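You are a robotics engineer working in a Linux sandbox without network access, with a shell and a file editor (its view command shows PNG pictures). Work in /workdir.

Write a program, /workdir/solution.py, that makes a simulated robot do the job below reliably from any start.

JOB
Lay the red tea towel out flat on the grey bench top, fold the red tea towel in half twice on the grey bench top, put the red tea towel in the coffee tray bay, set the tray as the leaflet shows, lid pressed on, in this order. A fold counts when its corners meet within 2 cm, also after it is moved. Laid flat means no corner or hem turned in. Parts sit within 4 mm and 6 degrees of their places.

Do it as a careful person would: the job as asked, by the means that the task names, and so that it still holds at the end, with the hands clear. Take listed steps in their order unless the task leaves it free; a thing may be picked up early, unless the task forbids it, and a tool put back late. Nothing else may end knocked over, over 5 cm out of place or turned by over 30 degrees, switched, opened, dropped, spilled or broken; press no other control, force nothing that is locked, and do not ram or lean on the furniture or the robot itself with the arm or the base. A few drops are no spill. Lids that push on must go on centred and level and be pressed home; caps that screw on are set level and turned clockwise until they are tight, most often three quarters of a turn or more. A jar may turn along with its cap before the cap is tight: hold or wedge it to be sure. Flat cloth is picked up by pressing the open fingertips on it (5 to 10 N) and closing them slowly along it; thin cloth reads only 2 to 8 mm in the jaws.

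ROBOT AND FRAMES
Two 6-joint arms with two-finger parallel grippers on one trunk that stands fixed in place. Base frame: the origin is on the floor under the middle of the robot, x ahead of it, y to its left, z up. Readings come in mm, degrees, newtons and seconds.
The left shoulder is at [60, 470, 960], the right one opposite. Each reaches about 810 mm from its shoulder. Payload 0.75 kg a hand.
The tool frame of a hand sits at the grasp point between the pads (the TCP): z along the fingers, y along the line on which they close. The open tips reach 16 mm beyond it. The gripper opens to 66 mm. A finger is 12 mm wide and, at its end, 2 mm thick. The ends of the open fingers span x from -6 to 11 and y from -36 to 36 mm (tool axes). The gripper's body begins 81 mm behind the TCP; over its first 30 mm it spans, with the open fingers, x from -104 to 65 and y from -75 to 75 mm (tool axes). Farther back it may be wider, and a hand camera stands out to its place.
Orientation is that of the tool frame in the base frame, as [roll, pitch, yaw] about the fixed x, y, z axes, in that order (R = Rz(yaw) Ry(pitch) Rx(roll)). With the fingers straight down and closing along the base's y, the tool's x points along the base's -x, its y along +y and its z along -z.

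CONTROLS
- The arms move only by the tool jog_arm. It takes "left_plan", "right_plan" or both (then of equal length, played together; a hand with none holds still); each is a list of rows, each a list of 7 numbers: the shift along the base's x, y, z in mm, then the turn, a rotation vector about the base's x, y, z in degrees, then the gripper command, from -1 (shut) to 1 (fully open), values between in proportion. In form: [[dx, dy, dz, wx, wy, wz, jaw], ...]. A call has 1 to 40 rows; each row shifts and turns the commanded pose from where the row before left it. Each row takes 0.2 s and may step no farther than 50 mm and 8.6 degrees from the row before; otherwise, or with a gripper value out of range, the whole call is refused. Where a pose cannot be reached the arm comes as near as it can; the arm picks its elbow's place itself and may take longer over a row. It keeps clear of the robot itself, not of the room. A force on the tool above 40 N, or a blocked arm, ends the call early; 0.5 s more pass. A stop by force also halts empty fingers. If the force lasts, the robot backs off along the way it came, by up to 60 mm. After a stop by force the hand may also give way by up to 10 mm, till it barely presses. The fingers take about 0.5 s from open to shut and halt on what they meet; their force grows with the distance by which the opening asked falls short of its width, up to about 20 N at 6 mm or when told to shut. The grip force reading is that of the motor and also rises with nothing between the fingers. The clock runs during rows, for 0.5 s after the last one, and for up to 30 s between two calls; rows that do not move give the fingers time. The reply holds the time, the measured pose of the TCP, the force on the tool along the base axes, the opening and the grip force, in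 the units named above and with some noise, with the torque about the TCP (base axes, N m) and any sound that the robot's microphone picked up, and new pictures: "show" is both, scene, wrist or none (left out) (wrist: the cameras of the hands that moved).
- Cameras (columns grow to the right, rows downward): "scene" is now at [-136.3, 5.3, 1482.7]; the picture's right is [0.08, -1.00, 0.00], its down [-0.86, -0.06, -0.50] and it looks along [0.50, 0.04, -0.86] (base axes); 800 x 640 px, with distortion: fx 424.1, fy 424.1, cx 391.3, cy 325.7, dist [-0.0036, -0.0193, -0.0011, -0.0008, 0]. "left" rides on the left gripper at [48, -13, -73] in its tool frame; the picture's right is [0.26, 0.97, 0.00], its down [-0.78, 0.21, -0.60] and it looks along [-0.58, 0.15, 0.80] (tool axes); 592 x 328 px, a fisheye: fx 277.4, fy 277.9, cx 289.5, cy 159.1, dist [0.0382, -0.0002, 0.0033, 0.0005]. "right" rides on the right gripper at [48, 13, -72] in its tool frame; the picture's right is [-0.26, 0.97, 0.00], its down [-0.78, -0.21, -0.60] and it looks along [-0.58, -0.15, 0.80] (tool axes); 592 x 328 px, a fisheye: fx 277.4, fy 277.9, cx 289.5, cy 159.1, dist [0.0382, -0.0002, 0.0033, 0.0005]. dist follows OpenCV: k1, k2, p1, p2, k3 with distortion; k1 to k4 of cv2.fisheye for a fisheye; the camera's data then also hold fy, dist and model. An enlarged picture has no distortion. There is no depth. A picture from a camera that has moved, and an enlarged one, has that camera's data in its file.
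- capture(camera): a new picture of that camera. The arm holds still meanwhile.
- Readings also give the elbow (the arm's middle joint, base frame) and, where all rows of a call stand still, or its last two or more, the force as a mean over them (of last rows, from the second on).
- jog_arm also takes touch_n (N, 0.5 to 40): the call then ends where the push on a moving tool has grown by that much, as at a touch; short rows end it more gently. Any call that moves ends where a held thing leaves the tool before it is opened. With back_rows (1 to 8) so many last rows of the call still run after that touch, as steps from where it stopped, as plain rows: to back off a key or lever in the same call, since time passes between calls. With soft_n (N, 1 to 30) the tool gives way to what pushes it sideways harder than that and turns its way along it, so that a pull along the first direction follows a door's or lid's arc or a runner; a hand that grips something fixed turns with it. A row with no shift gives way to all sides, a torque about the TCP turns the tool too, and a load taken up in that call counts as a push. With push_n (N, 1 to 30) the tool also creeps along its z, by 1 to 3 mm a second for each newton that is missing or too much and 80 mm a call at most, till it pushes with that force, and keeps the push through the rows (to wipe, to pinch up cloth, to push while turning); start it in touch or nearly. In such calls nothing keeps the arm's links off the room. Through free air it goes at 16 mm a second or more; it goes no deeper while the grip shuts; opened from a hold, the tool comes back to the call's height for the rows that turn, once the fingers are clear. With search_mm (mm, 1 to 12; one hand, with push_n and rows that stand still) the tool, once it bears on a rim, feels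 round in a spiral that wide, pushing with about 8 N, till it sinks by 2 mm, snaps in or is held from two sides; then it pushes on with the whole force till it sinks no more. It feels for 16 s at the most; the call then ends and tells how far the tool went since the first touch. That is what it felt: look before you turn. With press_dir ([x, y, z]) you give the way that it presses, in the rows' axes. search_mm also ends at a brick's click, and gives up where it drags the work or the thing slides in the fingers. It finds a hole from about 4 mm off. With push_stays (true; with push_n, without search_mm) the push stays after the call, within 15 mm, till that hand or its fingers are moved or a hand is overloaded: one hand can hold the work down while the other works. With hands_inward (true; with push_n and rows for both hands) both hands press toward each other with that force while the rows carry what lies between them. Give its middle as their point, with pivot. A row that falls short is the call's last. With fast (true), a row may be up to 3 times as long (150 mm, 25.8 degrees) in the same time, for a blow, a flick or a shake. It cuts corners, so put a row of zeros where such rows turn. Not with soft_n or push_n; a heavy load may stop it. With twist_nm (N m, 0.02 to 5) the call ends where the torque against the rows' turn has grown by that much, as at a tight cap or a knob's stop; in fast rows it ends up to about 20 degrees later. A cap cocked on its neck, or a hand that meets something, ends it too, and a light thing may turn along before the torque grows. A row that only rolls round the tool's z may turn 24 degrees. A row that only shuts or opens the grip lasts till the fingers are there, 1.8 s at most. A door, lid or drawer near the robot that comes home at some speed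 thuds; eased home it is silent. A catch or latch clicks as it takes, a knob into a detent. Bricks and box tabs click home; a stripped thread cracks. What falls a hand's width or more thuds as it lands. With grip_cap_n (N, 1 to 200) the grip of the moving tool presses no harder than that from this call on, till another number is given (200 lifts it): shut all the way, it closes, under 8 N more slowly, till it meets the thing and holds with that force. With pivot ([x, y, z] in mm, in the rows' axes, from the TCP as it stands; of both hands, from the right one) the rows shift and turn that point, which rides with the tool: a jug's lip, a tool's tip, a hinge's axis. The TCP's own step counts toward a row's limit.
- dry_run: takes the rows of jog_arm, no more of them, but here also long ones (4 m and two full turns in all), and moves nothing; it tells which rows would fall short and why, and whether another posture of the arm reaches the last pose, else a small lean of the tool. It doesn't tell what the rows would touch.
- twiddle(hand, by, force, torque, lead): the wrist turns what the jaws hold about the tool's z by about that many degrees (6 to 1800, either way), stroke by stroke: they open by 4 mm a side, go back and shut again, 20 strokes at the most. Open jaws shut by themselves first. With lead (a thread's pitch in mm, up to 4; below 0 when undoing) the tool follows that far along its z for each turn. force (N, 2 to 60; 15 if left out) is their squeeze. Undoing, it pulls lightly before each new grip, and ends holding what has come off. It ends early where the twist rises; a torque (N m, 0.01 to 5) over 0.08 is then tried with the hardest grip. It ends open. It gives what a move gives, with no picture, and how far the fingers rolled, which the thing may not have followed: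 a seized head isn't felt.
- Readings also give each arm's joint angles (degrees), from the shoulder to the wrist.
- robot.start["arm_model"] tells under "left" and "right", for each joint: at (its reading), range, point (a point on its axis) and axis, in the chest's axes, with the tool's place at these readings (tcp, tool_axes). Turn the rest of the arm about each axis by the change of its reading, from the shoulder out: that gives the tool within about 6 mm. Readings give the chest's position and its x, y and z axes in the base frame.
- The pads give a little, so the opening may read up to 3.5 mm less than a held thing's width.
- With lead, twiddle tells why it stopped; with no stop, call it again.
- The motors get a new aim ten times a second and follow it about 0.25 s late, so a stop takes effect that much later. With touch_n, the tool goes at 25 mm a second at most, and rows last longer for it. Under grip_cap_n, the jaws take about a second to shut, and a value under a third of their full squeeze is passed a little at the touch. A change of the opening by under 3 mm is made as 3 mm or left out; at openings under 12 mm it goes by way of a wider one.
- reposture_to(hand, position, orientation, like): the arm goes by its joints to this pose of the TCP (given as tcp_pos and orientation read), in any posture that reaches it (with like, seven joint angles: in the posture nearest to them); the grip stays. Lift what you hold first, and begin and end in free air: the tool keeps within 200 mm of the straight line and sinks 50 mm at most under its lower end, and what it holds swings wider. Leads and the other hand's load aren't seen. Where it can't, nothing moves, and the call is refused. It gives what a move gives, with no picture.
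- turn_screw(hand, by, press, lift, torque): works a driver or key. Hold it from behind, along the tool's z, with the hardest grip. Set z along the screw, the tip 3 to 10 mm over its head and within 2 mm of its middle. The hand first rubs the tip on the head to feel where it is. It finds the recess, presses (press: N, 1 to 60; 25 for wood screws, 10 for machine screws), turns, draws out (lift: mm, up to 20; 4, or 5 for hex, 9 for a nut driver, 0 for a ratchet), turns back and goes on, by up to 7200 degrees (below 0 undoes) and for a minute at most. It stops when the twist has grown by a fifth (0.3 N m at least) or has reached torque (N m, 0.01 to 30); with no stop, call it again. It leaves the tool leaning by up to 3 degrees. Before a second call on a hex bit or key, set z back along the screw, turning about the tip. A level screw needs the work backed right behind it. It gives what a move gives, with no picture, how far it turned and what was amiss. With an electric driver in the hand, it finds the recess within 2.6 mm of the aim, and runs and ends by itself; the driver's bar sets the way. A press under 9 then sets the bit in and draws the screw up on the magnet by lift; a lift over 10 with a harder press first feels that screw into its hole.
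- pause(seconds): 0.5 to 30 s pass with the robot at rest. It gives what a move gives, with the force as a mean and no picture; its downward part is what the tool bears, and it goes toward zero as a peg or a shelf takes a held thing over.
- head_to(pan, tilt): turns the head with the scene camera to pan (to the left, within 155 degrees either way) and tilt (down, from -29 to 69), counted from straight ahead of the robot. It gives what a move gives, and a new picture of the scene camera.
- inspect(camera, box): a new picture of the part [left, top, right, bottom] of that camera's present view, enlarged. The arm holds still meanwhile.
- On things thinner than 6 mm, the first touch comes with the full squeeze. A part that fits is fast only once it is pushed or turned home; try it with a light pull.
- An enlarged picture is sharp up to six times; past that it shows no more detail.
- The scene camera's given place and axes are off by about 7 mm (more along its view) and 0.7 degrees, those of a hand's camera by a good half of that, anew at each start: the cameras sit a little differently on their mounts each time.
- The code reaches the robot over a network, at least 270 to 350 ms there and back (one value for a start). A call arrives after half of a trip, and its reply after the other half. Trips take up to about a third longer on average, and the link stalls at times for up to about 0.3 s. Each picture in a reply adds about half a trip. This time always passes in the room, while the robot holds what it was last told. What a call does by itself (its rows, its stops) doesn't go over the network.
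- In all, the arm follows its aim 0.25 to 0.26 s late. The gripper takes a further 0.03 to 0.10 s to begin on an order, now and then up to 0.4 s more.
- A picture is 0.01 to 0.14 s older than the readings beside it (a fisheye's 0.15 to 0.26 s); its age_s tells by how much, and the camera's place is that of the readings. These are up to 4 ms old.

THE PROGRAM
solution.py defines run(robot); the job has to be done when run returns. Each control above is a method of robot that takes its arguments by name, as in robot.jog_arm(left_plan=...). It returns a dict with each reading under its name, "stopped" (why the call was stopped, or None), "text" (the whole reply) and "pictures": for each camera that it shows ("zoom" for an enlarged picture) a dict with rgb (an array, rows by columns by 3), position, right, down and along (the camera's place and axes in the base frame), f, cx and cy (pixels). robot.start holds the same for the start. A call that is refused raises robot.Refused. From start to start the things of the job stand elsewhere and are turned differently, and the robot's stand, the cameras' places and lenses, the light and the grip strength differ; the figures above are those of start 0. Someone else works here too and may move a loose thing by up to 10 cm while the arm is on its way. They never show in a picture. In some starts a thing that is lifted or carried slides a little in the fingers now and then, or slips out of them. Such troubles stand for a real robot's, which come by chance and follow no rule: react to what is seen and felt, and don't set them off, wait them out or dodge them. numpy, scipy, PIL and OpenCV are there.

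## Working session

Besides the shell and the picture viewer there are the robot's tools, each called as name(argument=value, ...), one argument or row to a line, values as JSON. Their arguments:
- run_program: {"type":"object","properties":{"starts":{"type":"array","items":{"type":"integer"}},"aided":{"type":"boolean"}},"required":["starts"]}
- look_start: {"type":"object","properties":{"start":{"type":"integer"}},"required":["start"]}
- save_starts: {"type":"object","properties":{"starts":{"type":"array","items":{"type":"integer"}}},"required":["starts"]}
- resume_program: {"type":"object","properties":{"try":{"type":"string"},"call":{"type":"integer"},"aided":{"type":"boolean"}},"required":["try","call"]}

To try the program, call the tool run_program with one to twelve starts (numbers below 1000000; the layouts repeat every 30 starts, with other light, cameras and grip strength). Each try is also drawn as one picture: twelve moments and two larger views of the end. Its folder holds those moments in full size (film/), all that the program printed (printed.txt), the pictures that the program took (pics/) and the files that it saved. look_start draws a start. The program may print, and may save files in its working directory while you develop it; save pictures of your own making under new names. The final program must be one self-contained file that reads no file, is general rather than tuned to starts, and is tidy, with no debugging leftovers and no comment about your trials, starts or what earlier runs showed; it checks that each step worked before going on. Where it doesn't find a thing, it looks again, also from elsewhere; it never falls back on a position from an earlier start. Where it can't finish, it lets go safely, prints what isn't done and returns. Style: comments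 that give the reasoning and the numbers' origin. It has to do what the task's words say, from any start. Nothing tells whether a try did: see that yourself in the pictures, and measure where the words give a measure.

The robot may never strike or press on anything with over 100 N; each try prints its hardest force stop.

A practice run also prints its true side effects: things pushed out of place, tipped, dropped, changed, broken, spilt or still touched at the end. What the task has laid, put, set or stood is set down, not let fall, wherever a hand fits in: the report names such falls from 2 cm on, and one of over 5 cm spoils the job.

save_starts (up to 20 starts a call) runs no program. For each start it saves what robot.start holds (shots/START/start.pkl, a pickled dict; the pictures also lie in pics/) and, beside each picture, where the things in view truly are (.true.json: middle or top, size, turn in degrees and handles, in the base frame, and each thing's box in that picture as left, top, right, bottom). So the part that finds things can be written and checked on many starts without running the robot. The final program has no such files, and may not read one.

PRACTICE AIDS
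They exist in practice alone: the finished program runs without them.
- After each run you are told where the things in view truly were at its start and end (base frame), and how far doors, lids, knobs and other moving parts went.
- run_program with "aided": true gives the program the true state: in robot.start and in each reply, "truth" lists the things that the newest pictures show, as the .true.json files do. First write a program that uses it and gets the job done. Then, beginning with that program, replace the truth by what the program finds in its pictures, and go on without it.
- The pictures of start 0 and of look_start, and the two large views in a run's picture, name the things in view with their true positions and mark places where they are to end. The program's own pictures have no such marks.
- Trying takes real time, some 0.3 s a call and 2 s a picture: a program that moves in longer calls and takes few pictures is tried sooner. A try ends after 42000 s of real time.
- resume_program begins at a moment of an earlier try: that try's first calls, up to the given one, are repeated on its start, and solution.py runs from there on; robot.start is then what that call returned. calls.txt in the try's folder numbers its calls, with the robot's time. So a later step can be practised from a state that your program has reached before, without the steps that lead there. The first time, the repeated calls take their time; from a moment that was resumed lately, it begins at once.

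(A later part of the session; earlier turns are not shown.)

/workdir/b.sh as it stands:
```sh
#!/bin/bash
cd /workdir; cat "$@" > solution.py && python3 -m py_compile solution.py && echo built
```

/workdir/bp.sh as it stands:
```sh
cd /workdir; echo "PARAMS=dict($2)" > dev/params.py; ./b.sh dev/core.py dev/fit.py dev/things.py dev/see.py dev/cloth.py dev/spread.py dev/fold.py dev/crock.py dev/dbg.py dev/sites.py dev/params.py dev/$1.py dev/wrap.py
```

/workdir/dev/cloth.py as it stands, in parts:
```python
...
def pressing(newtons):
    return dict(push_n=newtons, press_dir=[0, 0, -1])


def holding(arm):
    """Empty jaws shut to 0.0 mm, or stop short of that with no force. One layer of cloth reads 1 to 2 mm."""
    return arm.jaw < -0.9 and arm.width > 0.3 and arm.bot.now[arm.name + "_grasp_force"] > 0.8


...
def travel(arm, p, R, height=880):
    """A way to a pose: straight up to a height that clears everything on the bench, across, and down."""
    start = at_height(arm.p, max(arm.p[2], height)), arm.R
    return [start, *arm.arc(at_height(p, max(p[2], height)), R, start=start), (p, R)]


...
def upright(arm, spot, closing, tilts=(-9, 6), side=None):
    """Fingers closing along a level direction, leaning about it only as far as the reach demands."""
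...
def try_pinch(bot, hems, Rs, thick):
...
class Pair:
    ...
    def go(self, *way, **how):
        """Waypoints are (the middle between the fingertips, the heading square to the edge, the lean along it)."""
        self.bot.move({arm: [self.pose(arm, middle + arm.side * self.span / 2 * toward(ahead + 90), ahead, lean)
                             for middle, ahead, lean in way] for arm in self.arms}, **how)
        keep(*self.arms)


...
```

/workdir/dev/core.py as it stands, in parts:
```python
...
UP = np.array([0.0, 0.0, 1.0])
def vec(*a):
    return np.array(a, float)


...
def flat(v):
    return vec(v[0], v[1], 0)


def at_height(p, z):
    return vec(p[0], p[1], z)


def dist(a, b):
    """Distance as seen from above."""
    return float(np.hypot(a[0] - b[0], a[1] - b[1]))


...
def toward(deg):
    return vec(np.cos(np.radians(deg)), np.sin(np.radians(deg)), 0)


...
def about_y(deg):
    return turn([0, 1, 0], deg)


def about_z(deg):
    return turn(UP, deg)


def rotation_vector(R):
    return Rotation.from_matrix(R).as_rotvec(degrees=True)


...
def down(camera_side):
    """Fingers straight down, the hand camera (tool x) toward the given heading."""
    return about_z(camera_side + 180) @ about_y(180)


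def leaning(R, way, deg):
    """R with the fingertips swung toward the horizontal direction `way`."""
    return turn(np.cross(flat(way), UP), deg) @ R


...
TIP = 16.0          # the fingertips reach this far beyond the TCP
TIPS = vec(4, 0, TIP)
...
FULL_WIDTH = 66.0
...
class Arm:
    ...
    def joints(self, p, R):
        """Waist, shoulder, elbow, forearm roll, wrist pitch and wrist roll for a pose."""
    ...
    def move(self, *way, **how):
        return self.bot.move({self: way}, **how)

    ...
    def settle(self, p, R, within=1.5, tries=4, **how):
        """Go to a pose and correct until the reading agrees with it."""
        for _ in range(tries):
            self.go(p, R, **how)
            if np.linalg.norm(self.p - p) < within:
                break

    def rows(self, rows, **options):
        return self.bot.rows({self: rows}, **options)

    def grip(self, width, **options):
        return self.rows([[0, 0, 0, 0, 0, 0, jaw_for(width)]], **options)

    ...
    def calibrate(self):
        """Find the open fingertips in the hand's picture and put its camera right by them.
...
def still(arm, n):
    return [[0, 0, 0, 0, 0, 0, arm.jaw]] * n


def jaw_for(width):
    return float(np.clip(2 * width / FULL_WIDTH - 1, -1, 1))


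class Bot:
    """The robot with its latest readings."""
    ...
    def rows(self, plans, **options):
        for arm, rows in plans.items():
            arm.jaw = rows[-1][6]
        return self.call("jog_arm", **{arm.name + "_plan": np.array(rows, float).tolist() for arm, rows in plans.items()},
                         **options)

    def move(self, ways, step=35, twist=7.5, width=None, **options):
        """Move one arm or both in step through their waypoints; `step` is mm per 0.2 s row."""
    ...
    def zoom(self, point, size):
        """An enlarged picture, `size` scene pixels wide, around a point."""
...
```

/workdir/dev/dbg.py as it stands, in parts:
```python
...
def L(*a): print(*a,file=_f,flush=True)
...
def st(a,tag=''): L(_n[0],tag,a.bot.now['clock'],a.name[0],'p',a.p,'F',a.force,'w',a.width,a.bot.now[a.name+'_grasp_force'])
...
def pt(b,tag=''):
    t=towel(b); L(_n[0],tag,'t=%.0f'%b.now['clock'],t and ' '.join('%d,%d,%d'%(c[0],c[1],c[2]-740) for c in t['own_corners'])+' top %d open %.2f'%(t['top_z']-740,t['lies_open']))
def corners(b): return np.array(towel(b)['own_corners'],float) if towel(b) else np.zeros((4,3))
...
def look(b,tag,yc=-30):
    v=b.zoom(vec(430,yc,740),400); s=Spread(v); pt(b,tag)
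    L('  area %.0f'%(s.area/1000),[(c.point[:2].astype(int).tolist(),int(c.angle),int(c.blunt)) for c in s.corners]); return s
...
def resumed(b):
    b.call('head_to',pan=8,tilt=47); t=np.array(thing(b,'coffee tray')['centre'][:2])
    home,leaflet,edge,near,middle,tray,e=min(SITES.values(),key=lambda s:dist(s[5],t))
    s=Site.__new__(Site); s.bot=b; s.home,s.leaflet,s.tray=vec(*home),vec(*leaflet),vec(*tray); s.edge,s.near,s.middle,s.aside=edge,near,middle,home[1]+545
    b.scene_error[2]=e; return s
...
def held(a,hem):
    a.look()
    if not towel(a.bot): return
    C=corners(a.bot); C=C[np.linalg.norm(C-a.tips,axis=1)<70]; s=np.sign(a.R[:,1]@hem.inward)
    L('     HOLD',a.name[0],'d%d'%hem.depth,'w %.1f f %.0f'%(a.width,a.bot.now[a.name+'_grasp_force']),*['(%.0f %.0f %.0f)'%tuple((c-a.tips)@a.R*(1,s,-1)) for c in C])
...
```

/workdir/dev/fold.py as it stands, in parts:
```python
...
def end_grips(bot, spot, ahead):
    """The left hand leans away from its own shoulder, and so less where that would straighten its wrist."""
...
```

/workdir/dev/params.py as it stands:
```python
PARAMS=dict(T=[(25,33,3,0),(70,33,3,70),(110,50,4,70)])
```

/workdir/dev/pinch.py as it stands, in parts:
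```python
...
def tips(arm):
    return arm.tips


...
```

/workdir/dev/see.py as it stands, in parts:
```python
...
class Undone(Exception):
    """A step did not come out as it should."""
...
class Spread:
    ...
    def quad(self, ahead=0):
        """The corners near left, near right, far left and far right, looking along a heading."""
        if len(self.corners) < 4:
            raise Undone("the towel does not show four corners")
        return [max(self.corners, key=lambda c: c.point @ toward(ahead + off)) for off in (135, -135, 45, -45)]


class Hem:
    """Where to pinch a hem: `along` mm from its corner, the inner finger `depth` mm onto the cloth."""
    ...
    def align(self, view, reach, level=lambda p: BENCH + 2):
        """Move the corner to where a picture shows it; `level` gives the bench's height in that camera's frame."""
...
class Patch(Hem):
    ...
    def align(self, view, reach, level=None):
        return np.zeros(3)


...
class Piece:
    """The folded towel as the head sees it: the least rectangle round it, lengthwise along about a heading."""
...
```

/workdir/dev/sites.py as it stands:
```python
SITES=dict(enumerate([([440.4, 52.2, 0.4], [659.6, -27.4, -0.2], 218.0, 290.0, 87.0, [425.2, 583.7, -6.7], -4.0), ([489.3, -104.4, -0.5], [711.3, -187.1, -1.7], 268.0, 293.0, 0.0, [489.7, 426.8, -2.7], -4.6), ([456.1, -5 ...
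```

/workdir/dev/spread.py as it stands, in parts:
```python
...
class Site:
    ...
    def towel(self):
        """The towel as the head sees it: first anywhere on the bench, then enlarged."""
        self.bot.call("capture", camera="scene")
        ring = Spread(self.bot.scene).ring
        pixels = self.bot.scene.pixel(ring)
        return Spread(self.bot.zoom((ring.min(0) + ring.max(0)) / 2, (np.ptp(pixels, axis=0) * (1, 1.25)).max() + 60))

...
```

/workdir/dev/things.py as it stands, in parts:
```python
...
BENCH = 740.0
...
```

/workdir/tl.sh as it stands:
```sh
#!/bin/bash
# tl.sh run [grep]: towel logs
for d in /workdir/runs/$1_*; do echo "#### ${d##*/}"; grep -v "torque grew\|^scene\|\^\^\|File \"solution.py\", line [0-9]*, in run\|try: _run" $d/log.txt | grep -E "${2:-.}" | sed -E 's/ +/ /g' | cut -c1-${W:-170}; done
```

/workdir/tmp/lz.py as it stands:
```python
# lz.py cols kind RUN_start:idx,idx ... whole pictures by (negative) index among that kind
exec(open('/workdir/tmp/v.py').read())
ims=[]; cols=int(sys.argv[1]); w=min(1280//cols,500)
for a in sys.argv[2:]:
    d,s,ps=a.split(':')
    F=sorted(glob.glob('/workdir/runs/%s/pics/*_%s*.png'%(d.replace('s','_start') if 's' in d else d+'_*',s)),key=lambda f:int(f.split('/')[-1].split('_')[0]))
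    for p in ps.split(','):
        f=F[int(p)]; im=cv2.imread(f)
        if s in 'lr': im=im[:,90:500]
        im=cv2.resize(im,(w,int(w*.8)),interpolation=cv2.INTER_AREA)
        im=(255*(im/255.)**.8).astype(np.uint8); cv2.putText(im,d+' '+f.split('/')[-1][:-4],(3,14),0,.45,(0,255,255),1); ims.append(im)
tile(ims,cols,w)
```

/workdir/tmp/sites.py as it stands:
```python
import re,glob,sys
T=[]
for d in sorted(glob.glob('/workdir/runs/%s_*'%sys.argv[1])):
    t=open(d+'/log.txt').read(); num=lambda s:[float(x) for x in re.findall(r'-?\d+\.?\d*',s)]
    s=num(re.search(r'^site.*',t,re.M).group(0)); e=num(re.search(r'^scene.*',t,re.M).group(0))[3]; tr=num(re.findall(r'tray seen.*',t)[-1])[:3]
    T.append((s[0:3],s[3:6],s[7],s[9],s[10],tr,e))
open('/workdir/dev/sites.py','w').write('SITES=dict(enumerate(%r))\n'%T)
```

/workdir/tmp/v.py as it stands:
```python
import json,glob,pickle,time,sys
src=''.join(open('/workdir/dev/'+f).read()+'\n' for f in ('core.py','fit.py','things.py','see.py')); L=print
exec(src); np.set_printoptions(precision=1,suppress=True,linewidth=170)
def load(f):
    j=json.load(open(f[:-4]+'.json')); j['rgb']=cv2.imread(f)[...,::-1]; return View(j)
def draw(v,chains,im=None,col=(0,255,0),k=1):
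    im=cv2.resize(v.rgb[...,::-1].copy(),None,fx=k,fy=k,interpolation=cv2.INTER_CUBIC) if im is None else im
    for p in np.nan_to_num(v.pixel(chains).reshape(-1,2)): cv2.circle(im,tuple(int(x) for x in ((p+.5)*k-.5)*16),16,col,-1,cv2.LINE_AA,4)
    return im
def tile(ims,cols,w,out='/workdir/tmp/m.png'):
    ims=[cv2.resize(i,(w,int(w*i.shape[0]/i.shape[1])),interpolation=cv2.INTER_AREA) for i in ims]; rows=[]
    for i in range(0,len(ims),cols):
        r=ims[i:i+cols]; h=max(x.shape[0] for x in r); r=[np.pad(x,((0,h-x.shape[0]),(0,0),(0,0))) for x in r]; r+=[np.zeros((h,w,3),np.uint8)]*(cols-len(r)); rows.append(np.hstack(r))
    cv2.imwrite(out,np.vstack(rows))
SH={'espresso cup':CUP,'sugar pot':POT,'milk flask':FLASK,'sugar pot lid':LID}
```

View /workdir/tmp/m.png

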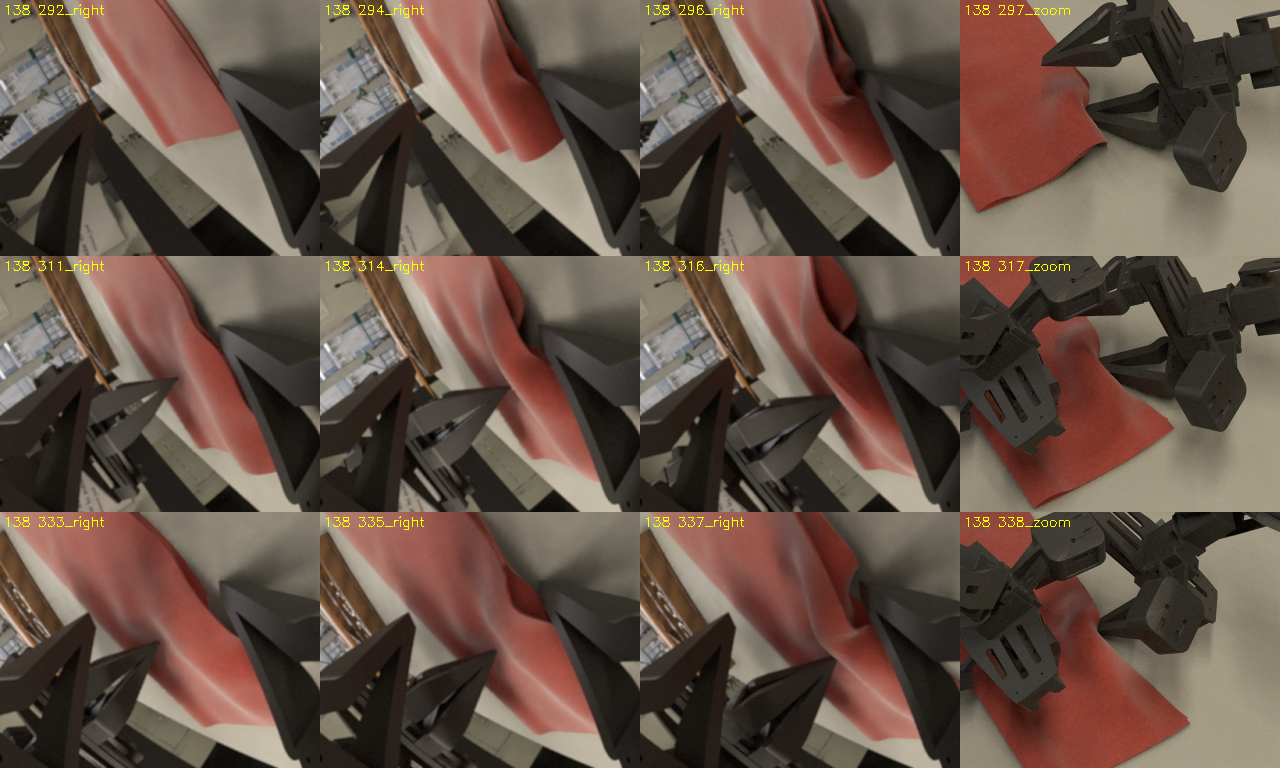

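```bash
cd /workdir
awk '/^def try_pinch/{f=1} /^class Pair/{f=0} f' runs/095_start0/solution.py; grep -n "^PRESS" runs/095_start0/solution.py; grep -n "width = prop\|def __init__(self, corner" runs/095_start0/solution.py; grep -h HOLD runs/09[45]*/log.txt | head
```

```text
def try_pinch(bot, hems, Rs, thick, bias):
    Rs = dict(Rs)

    def over(arm, height, tilt=0):
        R = leaning(Rs[arm], hems[arm].inward, tilt)
        return at_height(hems[arm].spot, height) - R @ TIPS, R
    bot.move({arm: travel(arm, *over(arm, BENCH + 45, -9), 880 if dist(arm.tips, hem.spot) > 50 else 0)
              for arm, hem in hems.items()}, width=FULL_WIDTH, step=45)
    touch, plans = {}, {}
    for arm, hem in hems.items():
        arm.calibrate()
        f=hem.align(arm.look(), 32); hem.f=f
    for arm, hem in hems.items():
        # The hand's true lean is off by some degrees, and a finger that hovers catches nothing. So it lands
        # on its inner finger and rolls over until the torque tells that the outer one bears too.
        arm.move(over(arm, BENCH + 25, -9), over(arm, BENCH + 13, -9), step=12, width=hem.width + 6)
        arm.rows(still(arm, 6), **PRESS)
        arm.rows([[0, 0, 0, *(0.8 * np.cross(hem.inward, UP)), arm.jaw]] * 23, twist_nm=0.15, **PRESS)
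        hem.lv=rotation_vector(arm.R@Rs[arm].T)@np.cross(hem.inward,UP)
        Rs[arm], touch[arm] = arm.R, arm.tips[2]
        arm.move((arm.p + 20 * UP, None), over(arm, touch[arm] + 14), step=12, width=hem.width)
    for arm, hem in hems.items():
        slope = Rs[arm][2, 1] * flat(Rs[arm][:, 1])
        f=hem.align(arm.look(), 25, lambda p: touch[arm] + (p - arm.tips) @ slope)
        arm.settle(*over(arm, touch[arm] + 6), step=8); L('    ',arm.name[0],'shift',hem.f[:2],f[:2],'level %.1f z %.0f'%(hem.lv,touch[arm]),'off',arm.p-over(arm,touch[arm]+6)[0])
        # Closing, the hand follows so that the inner finger keeps its place, and rolls to keep the outer one down.
        widths = np.append(np.linspace(arm.width, 12, 7), [0, 0, 0])
        rolls = np.diff(np.degrees(thick / np.maximum(widths, 14))) + bias * (np.arange(9) == 0)
        plans[arm] = still(arm, 8) + [[*(less / 2 * hem.inward), *(roll * np.cross(hem.inward, UP)), jaw_for(width)]
                                      for less, roll, width in zip(-np.diff(widths), rolls, widths[1:])]
    bot.rows(plans, **PRESS); w=[a.width for a in hems]; [a.look() for a in hems]
    bot.move({arm: [(arm.p + 30 * UP, None)] for arm in hems}, step=8); L(_n[0],'  pinched',w,[(a.width,bot.now[a.name+'_grasp_force']) for a in hems]); [a.look() for a in hems]


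def pinch(bot, hems, Rs=None, thick=0.2, bias=0.0, tries=3):
    """Pinch the cloth, {arm: Hem}, and raise it a little. A hand that comes up empty tries again further in."""
    Rs = Rs or {arm: upright(arm, hem.spot, hem.inward) for arm, hem in hems.items()}
    for _ in range(tries):
        try_pinch(bot, hems, Rs, thick, bias)
        hems = {arm: hem for arm, hem in hems.items() if not holding(arm)}
        if not hems:
            return
        for hem in hems.values():
            hem.depth += 4
    raise Undone("the cloth could not be pinched")


835:PRESS = dict(push_n=6, press_dir=[0, 0, -1])
178:    width = property(lambda self: self.bot.now[self.name + "_gripper_width"])
749:    def __init__(self, corner, leg, other_leg, along=22, depth=24):
755:    width = property(lambda self: self.depth + 13)
```

```bash
cd /workdir; cp dev/cloth.py dev/cloth_136.py; cp dev/fold.py dev/fold_136.py; cat > dev/e14.py <<'E'
def level_hand(way, pitch, camera):
    z = np.cos(np.radians(pitch)) * way - np.sin(np.radians(pitch)) * UP
    x = np.cross(UP, way) * np.sign(np.cross(UP, way) @ camera)
    return np.column_stack([x, np.cross(z, x), z])
def toe(R, width):
    return vec(4, -np.sign(R[2, 1]) * (width / 2 + 0.5), TIP)
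def run(robot):
    P.update(PARAMS)
    bot=Bot(robot); site=resumed(bot); l,r=bot.left,bot.right
    strip=Piece(site.towel(),35); c=strip.spread.quad(strip.ahead)[1].point; u,v=strip.u,strip.v
    # right hand: find the corner and the bench
    W=P.get('W',36); w=toward(strip.ahead+P.get('w',80)); R=level_hand(w,33,u); side=Hem(c,u,v,P.get('ra',40),0)
    def at(d,z): return at_height(side.corner+side.along*u+d*w,z)-R@toe(R,W),R
    r.move(*travel(r,*at(-30,BENCH+40)),width=66,step=45); L(r.calibrate())
    r.go(*at(-30,BENCH+10),step=10,width=W); r.rows(still(r,8),**pressing(3)); z0=(r.p+r.R@toe(R,W))[2]
    L('z0',z0,side.align(r.look(),32,lambda p:z0+2)); r.go(r.p+15*UP,step=8); r.go(*at(-50,z0+15),step=12)
    # left hand: ruck
    hem=Hem(c,v,u,P.get('la',50),58); Q=leaning(down(strip.ahead+90),-v,P.get('ll',25))
    def over(h,tilt=0):
        Rr=leaning(Q,u,tilt); return at_height(hem.corner+hem.along*v+25*u,h)-Rr@TIPS,Rr
    L(l.joints(*over(BENCH)))
    l.move(*travel(l,*over(BENCH+45,-9)),width=66,step=45); l.calibrate(); L(hem.align(l.look(),32))
    l.move(over(BENCH+25,-9),over(BENCH+13,-9),step=12); l.rows(still(l,6),**pressing(6))
    l.rows([[0,0,0,*(0.8*np.cross(u,UP)),1]]*23,twist_nm=0.15,**pressing(6)); Q=l.R; t=l.tips[2]
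    l.move((l.p+20*UP,None),over(t+14),step=12); sl=Q[2,1]*flat(Q[:,1]); L(hem.align(l.look(),25,lambda p:t+(p-l.tips)@sl))
    l.settle(*over(t+6),step=8)
    ws=np.linspace(66,P.get('to',36),7)
    l.rows(still(l,8)+[[*(d/2*u),*(P.get('b',1)*(k==0)*np.cross(u,UP)),jaw_for(x)] for k,(d,x) in enumerate(zip(-np.diff(ws),ws[1:]))],**pressing(6))
    l.look(); st(l,'ruck'); r.settle(*at(-22,z0+5),step=8); r.look(); bot.zoom(at_height(c+30*u+20*v,BENCH),110); pt(bot)
    r.go(*at(0,z0+4),step=6); r.look(); r.go(*at(22,z0+4),step=6); r.look(); st(r,'in'); bot.zoom(at_height(c+30*u+20*v,BENCH),110); pt(bot)
    l.rows([[*(-d/2*u),0,0,0,jaw_for(x)] for d,x in zip(-np.diff(ws),ws[::-1][1:])]); l.go(l.p-60*l.R[:,2],step=10); r.look()
    bot.zoom(at_height(c+30*u+20*v,BENCH),110); pt(bot)
    r.grip(0); r.look(); held(r,side); r.go(r.p+30*UP,step=8); held(r,side); bot.zoom(at_height(c+30*u+20*v,BENCH),110); pt(bot)
E
./bp.sh e14 ""
```

```text
built
```

resume_program(
  try="runs/136_start1",
  call=241,
  aided=true,
)

```text
start 1: the program ran to its end; ended at 517 s after 43 calls; force stops 0; side effects: ct towel is still touched; picture: runs/139_start1/film.png
truly, at the start (base frame, mm): red tea towel middle [506.0, 326.0, 760.0], its own corners [[509.0, 397.0, 745.0], [605.0, 336.0, 757.0], [520.0, 271.0, 787.0], [401.0, 370.0, 741.0]], 27% lying open; grey bench top top [675.0, 10.0, 740.0], turned -90.0 degrees; coffee tray bay top [495.0, -17.0, 745.0], turned -90.0 degrees; espresso cup middle [366.0, -399.0, 777.0], turned -55.0 degrees; espresso cup middle [449.0, -348.0, 777.0], turned -90.0 degrees; espresso cup middle [624.0, -481.0, 774.0], turned -118.0 degrees; espresso cup middle [449.0, -432.0, 777.0], turned -90.0 degrees; sugar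 pot middle [522.0, -352.0, 779.0], turned 76.0 degrees; milk flask middle [631.0, -339.0, 786.0], turned -46.0 degrees; sugar pot lid middle [533.0, -432.0, 762.0], turned -90.0 degrees; coffee tray middle [495.0, -100.0, 755.0], turned -90.0 degrees; crockery board middle [485.0, -390.0, 744.0], turned -90.0 degrees
truly, at the end (base frame, mm): red tea towel middle [533.0, 51.0, 745.0], its own corners [[730.0, 105.0, 741.0], [419.0, -97.0, 746.0], [435.0, -91.0, 810.0], [730.0, 102.0, 742.0]], 49% lying open; grey bench top top [675.0, 10.0, 740.0], turned -90.0 degrees; espresso cup middle [366.0, -399.0, 777.0], turned -55.0 degrees; espresso cup middle [449.0, -348.0, 777.0], turned -90.0 degrees; espresso cup middle [624.0, -481.0, 774.0], turned -118.0 degrees; espresso cup middle [449.0, -432.0, 777.0], turned -90.0 degrees; sugar pot middle [522.0, -352.0, 779.0], turned 76.0 degrees; milk flask middle [631.0, -339.0, 786.0], turned -46.0 degrees; sugar pot lid middle [533.0, -432.0, 762.0], turned -90.0 degrees; crockery board middle [485.0, -390.0, 744.0], turned -90.0 degrees; leaflet middle [805.0, -180.0, 873.0], turned -90.0 degrees
```

```bash
cd /workdir; ./tl.sh 139; python3 tmp/lz.py 4 139:l:-1 139:r:-7,-6,-5,-4,-3,-1 139:r:-8 139:z:-4,-3,-2,-1
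```

```text
#### 139_start1
 piece [528.8 57. ] 32 400 x 150 fill 0.978
False
z0 734.5882054063693 [5.9 3.8 0. ]
[-57.7 54.1 65.8 0.1 35.1 -0.3]
[5.3 1. 0. ]
[ 4.1 -0.9 0. ]
22 ruck 492.9 l p [412.2 -55.6 761.2] F [-4.7 5.2 5.8] w 34.0 0.0
28 t=499 730,105,1 429,-108,1 429,-106,6 730,102,2 top 20 open 0.49
32 in 504.1 r p [430.3 -73.2 766.2] F [-5.1 -3.6 2.4] w 36.3 0.0
33 t=504 730,105,1 426,-84,15 431,-100,24 730,102,2 top 27 open 0.49
37 t=509 730,105,1 420,-77,15 432,-97,23 730,102,2 top 25 open 0.48
 HOLD r d0 w 1.9 f 17 (-20 0 10) (-5 2 41)
 HOLD r d0 w 1.9 f 16 (-23 -50 7) (-6 3 42)
43 t=516 730,105,1 419,-97,6 435,-91,70 730,102,2 top 70 open 0.49
```

View /workdir/tmp/m.png

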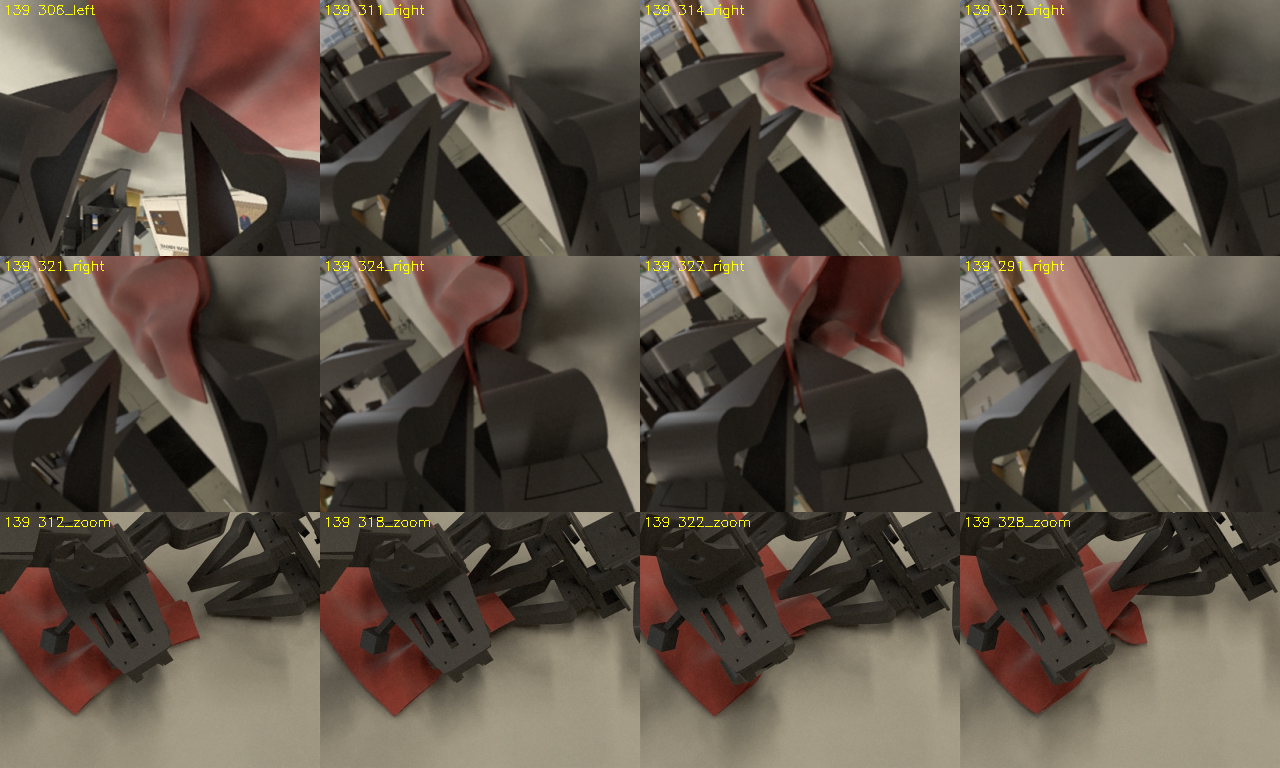

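```bash
cd /workdir
python3 - <<'E'
s=open('dev/cloth.py').read()
a=s.index('def try_pinch'); b=s.index('class Pair')
s=s[:a]+'''def try_pinch(bot, hems, Rs, thick, bias):
    Rs, touch, plans = dict(Rs), {}, {}

    def over(arm, height, tilt=0):
        R = leaning(Rs[arm], hems[arm].inward, tilt)
        return at_height(hems[arm].spot, height) - R @ TIPS, R
    bot.move({arm: travel(arm, *over(arm, BENCH + 45, -9), 880 if dist(arm.tips, hem.spot) > 50 else 0)
              for arm, hem in hems.items()}, width=FULL_WIDTH, step=45)
    for arm, hem in hems.items():
        arm.calibrate()
        hem.f=hem.align(arm.look(), 32)
    for arm, hem in hems.items():
        # The hand's true lean is off by some degrees, and a finger that hovers catches nothing. So it lands
        # on its inner finger and rolls over until the torque tells that the outer one bears too.
        arm.move(over(arm, BENCH + 25, -9), over(arm, BENCH + 13, -9), step=12, width=hem.width + 6)
        arm.rows(still(arm, 6), **pressing(6))
        arm.rows([[0, 0, 0, *(0.8 * np.cross(hem.inward, UP)), arm.jaw]] * 23, twist_nm=0.15, **pressing(6))
        hem.lv=rotation_vector(arm.R@Rs[arm].T)@np.cross(hem.inward,UP)
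        Rs[arm], touch[arm] = arm.R, arm.tips[2]
        arm.move((arm.p + 20 * UP, None), over(arm, touch[arm] + 14), step=12, width=hem.width)
    for arm, hem in hems.items():
        slope = Rs[arm][2, 1] * flat(Rs[arm][:, 1])
        f=hem.align(arm.look(), 25, lambda p: touch[arm] + (p - arm.tips) @ slope)
        arm.settle(*over(arm, touch[arm] + 6), step=8); L('    ',arm.name[0],'shift',hem.f[:2],f[:2],'level %.1f z %.0f'%(hem.lv,touch[arm]))
        # Closing, the hand follows so that the inner finger keeps its place, and rolls to keep the outer one down.
        widths = np.append(np.linspace(arm.width, 12, 7), [0, 0, 0])
        rolls = np.diff(np.degrees(thick / np.maximum(widths, 14))) + bias * (np.arange(9) == 0)
        plans[arm] = still(arm, 8) + [[*(less / 2 * hem.inward), *(roll * np.cross(hem.inward, UP)), jaw_for(width)]
                                      for less, roll, width in zip(-np.diff(widths), rolls, widths[1:])]
    bot.rows(plans, **pressing(6))
    bot.move({arm: [(arm.p + 30 * UP, None)] for arm in hems}, step=8); [held(a,hems[a]) for a in hems]


def pinch(bot, hems, Rs=None, thick=0.2, bias=0.0, tries=3):
    """Pinch the cloth, {arm: Hem}, and raise it a little. A hand that comes up empty tries again further in."""
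    Rs = Rs or {arm: upright(arm, hem.spot, hem.inward) for arm, hem in hems.items()}
    for _ in range(tries):
        try_pinch(bot, hems, Rs, thick, bias)
        hems = {arm: hem for arm, hem in hems.items() if not holding(arm)}
        if not hems:
            return
        for hem in hems.values():
            hem.depth += 4
    raise Undone("the cloth could not be pinched")


'''+s[b:]
open('dev/cloth.py','w').write(s)
E
cat > dev/e15.py <<'E'
def run(robot):
    P.update(PARAMS)
    bot=Bot(robot); site=resumed(bot); l,r=bot.left,bot.right
    strip=Piece(site.towel(),35); c=strip.spread.quad(strip.ahead)[0].point; u,v=strip.u,strip.v
    hem=Hem(c,-v,u,P.get('al',24),P.get('d',28)); Rs=end_grips(bot,hem.spot,strip.ahead)
    pinch(bot,{l:hem},Rs,thick=1.5,bias=.5); s=at_height(l.tips,BENCH); R=l.R
    Q=down(strip.ahead+90); Q=leaning(down(strip.ahead-90),toward(strip.ahead+45),40); e=at_height(c-147*v,BENCH)
    p=e-70*toward(strip.ahead+45)+50*UP; Q=about_z(strip.ahead+45)@about_y(125)@about_z(180)
    r.move(*travel(r,p-Q@TIPS,Q),width=66)
    for h,dv in ((50,5),(80,20),(110,45),(140,85),(165,110)):
        l.go(s+h*UP-dv*v+h*.15*u-R@TIPS,R,step=10); r.look(); bot.zoom(at_height(c+40*u-70*v,790),170)
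        C=corners(bot); C=(C[np.linalg.norm(C-e,axis=1)<200]-e)@about_z(strip.ahead); L(h,*C,C[1]-C[0])
E
./bp.sh e15 ""
```

```text
built
```

resume_program(
  try="runs/136_start1",
  call=241,
  aided=true,
)

```text
start 1: the program ran to its end; ended at 502 s after 32 calls; force stops 0; side effects: ct towel is still touched; picture: runs/140_start1/film.png
truly, at the start (base frame, mm): red tea towel middle [506.0, 326.0, 760.0], its own corners [[509.0, 397.0, 745.0], [605.0, 336.0, 757.0], [520.0, 271.0, 787.0], [401.0, 370.0, 741.0]], 27% lying open; grey bench top top [675.0, 10.0, 740.0], turned -90.0 degrees; coffee tray bay top [495.0, -17.0, 745.0], turned -90.0 degrees; espresso cup middle [366.0, -399.0, 777.0], turned -55.0 degrees; espresso cup middle [449.0, -348.0, 777.0], turned -90.0 degrees; espresso cup middle [624.0, -481.0, 774.0], turned -118.0 degrees; espresso cup middle [449.0, -432.0, 777.0], turned -90.0 degrees; sugar pot middle [522.0, -352.0, 779.0], turned 76.0 degrees; milk flask middle [631.0, -339.0, 786.0], turned -46.0 degrees; sugar pot lid middle [533.0, -432.0, 762.0], turned -90.0 degrees; coffee tray middle [495.0, -100.0, 755.0], turned -90.0 degrees; crockery board middle [485.0, -390.0, 744.0], turned -90.0 degrees
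truly, at the end (base frame, mm): red tea towel middle [529.0, 8.0, 785.0], its own corners [[694.0, 103.0, 741.0], [404.0, -121.0, 817.0], [409.0, -119.0, 830.0], [694.0, 100.0, 742.0]], 37% lying open; grey bench top top [675.0, 10.0, 740.0], turned -90.0 degrees; espresso cup middle [366.0, -399.0, 777.0], turned -55.0 degrees; espresso cup middle [449.0, -348.0, 777.0], turned -90.0 degrees; espresso cup middle [624.0, -481.0, 774.0], turned -118.0 degrees; espresso cup middle [449.0, -432.0, 777.0], turned -90.0 degrees; sugar pot middle [522.0, -352.0, 779.0], turned 76.0 degrees; milk flask middle [631.0, -339.0, 786.0], turned -46.0 degrees; sugar pot lid middle [533.0, -432.0, 762.0], turned -90.0 degrees; crockery board middle [485.0, -390.0, 744.0], turned -90.0 degrees; leaflet middle [805.0, -180.0, 873.0], turned -90.0 degrees
```

```bash
cd /workdir; ./tl.sh 140; python3 tmp/lz.py 5 140:r:-5,-4,-3,-2,-1 140:z:-5,-4,-3,-2,-1
```

```text
#### 140_start1
 piece [528.8 57. ] 32 400 x 150 fill 0.978
 l shift [3.9 1.3] [-0.8 -0.5] level 2.4 z 746
 HOLD l d28 w 3.0 f 16
50 [ 0.4 21. 5. ] [ 0.3 24.6 9. ] [-0.1 3.6 4. ]
80 [ 1.9 30.8 2. ] [ 3.9 41.4 9. ] [ 2. 10.6 7. ]
110 [ 6.2 50.6 17. ] [ 8.9 54.8 31. ] [ 2.7 4.2 14. ]
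140 [-0.6 15.8 48. ] [ 2. 14.1 62. ] [ 2.5 -1.6 14. ]
165 [-2.6 -7.9 77. ] [ 2.7 -8.9 89. ] [ 5.3 -1. 12. ]
```

View /workdir/tmp/m.png

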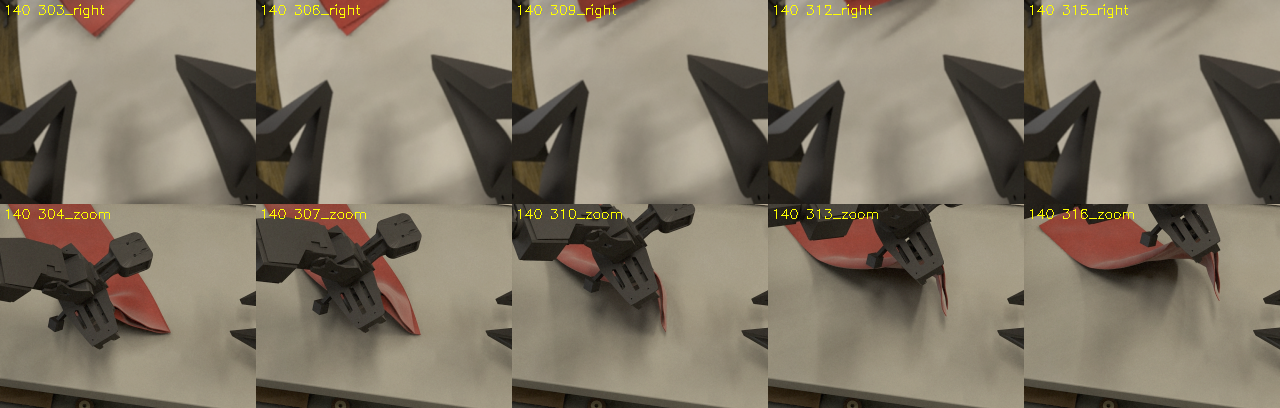

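```bash
cd /workdir
cat > dev/e16.py <<'E'
def level_hand(way, pitch, camera):
    z = np.cos(np.radians(pitch)) * way - np.sin(np.radians(pitch)) * UP
    x = np.cross(UP, way) * np.sign(np.cross(UP, way) @ camera)
    return np.column_stack([x, np.cross(z, x), z])
def toe(R, width):
    return vec(4, -np.sign(R[2, 1]) * (width / 2 + 0.5), TIP)
def run(robot):
    P.update(PARAMS)
    bot=Bot(robot); site=resumed(bot); l,r=bot.left,bot.right
    strip=Piece(site.towel(),35); c=flat(strip.spread.quad(strip.ahead)[1].point); u,v=strip.u,strip.v
    W=66; w=toward(strip.ahead+80); R=level_hand(w,33,u)
    r.move(*travel(r,at_height(c+35*u-55*w,BENCH+10)-R@toe(R,W),R),width=66,step=45)
    def cc(tag):
        C=corners(bot); C=(C[np.linalg.norm(C-c-740*UP,axis=1)<120]-c-740*UP)@about_z(strip.ahead); L(tag,*C,'tips',(l.tips-c-740*UP)@about_z(strip.ahead),'top',towel(bot)['top_z']-740)
    for k,(la,pushes) in enumerate(P['T']):
        hem=Hem(c,v,u,la,0); Q=leaning(leaning(down(strip.ahead+90),-v,25),u,20)
        def over(d,h): return at_height(hem.corner+la*v+d*u,h)-Q@TIPS,Q
        l.move(*travel(l,*over(-15,BENCH+45),880*(k==0)),width=66,step=45); l.calibrate(); L(hem.align(l.look(),32))
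        l.go(*over(-15,BENCH+12),step=10,width=0); l.rows(still(l,8),**pressing(3)); 
        for d in pushes:
            for _ in range(4):
                e=hem.corner+la*v+d*u-flat(l.tips)
                if e@u<3: break
                n=int(np.linalg.norm(e)/3)+1; l.rows([[*(e/n),0,0,0,-1]]*n,**pressing(3))
            r.look(); cc(d)
        bot.zoom(at_height(c+30*u+20*v,BENCH),110)
        l.go(l.p+12*UP-25*u,step=8); l.go(*over(-15,BENCH+45)); r.look(); cc('after')
E
./bp.sh e16 "T=[(40,(15,28,40,52))]"
```

```text
built
```

resume_program(
  try="runs/136_start1",
  call=241,
  aided=true,
)

```text
start 1: the program ran to its end; ended at 495 s after 25 calls; force stops 0; side effects: none; picture: runs/141_start1/film.png
truly, at the start (base frame, mm): red tea towel middle [506.0, 326.0, 760.0], its own corners [[509.0, 397.0, 745.0], [605.0, 336.0, 757.0], [520.0, 271.0, 787.0], [401.0, 370.0, 741.0]], 27% lying open; grey bench top top [675.0, 10.0, 740.0], turned -90.0 degrees; coffee tray bay top [495.0, -17.0, 745.0], turned -90.0 degrees; espresso cup middle [366.0, -399.0, 777.0], turned -55.0 degrees; espresso cup middle [449.0, -348.0, 777.0], turned -90.0 degrees; espresso cup middle [624.0, -481.0, 774.0], turned -118.0 degrees; espresso cup middle [449.0, -432.0, 777.0], turned -90.0 degrees; sugar pot middle [522.0, -352.0, 779.0], turned 76.0 degrees; milk flask middle [631.0, -339.0, 786.0], turned -46.0 degrees; sugar pot lid middle [533.0, -432.0, 762.0], turned -90.0 degrees; coffee tray middle [495.0, -100.0, 755.0], turned -90.0 degrees; crockery board middle [485.0, -390.0, 744.0], turned -90.0 degrees
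truly, at the end (base frame, mm): red tea towel middle [544.0, 65.0, 744.0], its own corners [[738.0, 109.0, 741.0], [453.0, -62.0, 741.0], [443.0, -67.0, 741.0], [738.0, 106.0, 742.0]], 46% lying open; grey bench top top [675.0, 10.0, 740.0], turned -90.0 degrees; coffee tray bay top [494.0, 517.0, 745.0], turned -92.0 degrees; espresso cup middle [366.0, -399.0, 777.0], turned -55.0 degrees; espresso cup middle [449.0, -348.0, 777.0], turned -90.0 degrees; espresso cup middle [624.0, -481.0, 774.0], turned -118.0 degrees; espresso cup middle [449.0, -432.0, 777.0], turned -90.0 degrees; sugar pot middle [522.0, -352.0, 779.0], turned 76.0 degrees; milk flask middle [631.0, -339.0, 786.0], turned -46.0 degrees; sugar pot lid middle [533.0, -432.0, 762.0], turned -90.0 degrees; crockery board middle [485.0, -390.0, 744.0], turned -90.0 degrees; leaflet middle [805.0, -180.0, 873.0], turned -90.0 degrees
```

resume_program(
  try="runs/136_start8",
  call=202,
  aided=true,
)

```text
start 8: the program ran to its end; ended at 425 s after 26 calls; force stops 0; side effects: none; picture: runs/142_start8/film.png
truly, at the start (base frame, mm): red tea towel middle [406.0, 372.0, 760.0], its own corners [[417.0, 431.0, 741.0], [490.0, 313.0, 759.0], [400.0, 327.0, 794.0], [354.0, 485.0, 741.0]], 26% lying open; grey bench top top [625.0, 60.0, 740.0], turned -90.0 degrees; coffee tray bay top [445.0, 33.0, 745.0], turned -90.0 degrees; espresso cup middle [315.0, -298.0, 777.0], turned -90.0 degrees; espresso cup middle [402.0, -279.0, 777.0], turned -177.0 degrees; espresso cup middle [311.0, -395.0, 777.0], turned -123.0 degrees; espresso cup middle [399.0, -382.0, 777.0], turned -90.0 degrees; sugar pot middle [483.0, -298.0, 779.0], turned -90.0 degrees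; milk flask middle [616.0, -301.0, 782.0], turned -84.0 degrees; sugar pot lid middle [546.0, -425.0, 760.0], turned -144.0 degrees; coffee tray middle [445.0, -50.0, 755.0], turned -90.0 degrees; crockery board middle [435.0, -340.0, 744.0], turned -90.0 degrees
truly, at the end (base frame, mm): red tea towel middle [514.0, 125.0, 743.0], its own corners [[713.0, 164.0, 747.0], [407.0, -29.0, 744.0], [401.0, -26.0, 743.0], [710.0, 163.0, 745.0]], 50% lying open; grey bench top top [625.0, 60.0, 740.0], turned -90.0 degrees; espresso cup middle [315.0, -298.0, 777.0], turned -90.0 degrees; espresso cup middle [402.0, -279.0, 777.0], turned -177.0 degrees; espresso cup middle [311.0, -395.0, 777.0], turned -123.0 degrees; espresso cup middle [399.0, -382.0, 777.0], turned -90.0 degrees; sugar pot middle [483.0, -298.0, 779.0], turned -90.0 degrees; milk flask middle [616.0, -301.0, 782.0], turned -84.0 degrees; sugar pot lid middle [546.0, -425.0, 760.0], turned -144.0 degrees; crockery board middle [435.0, -340.0, 744.0], turned -90.0 degrees; leaflet middle [755.0, -130.0, 873.0], turned -90.0 degrees
```

```bash
cd /workdir; ./tl.sh 141; ./tl.sh 142; python3 tmp/lz.py 5 141:r:-5,-4,-3,-2 141:z:-1 142:r:-5,-4,-3,-2 142:z:-1
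```

```text
#### 141_start1
 piece [528.8 57. ] 32 400 x 150 fill 0.978
[ 3.3 -1.5 0. ]
15 [52. 10.1 1. ] [45.5 13. 1. ] tips [38. 36.8 4.2] top 34.0
28 [52. 10.1 1. ] [45.5 13. 1. ] tips [38. 36.8 4.2] top 34.0
40 [52. 10.1 1. ] [45.5 13. 1. ] tips [49.5 37.4 4.2] top 34.0
52 [52. 10.1 1. ] [45.5 13. 1. ] tips [49.7 37.4 4.2] top 34.0
after [72.4 16. 1. ] [61.3 17.2 1. ] tips [-15. 41.3 39. ] top 35.0
#### 142_start8
 piece [517.5 115.4] 32 414 x 151 fill 0.984
[-12.8 -2.2 0. ]
15 [ 2.5 12.4 11. ] [ 2.1 17.4 7. ] tips [ 3.5 44.3 4.4] top 21.0
28 [ 5.3 13. 12. ] [ 4.3 17.2 9. ] tips [13.9 44.2 3.9] top 21.0
40 [21.1 13.6 16. ] [21.5 18.1 13. ] tips [30.6 45.2 3.9] top 22.0
52 [54.6 16. 17. ] [55. 20.4 14. ] tips [63. 47.2 3.7] top 22.0
after [34.4 12.2 4. ] [31. 18. 3.] tips [-29. 46.4 41.5] top 22.0
```

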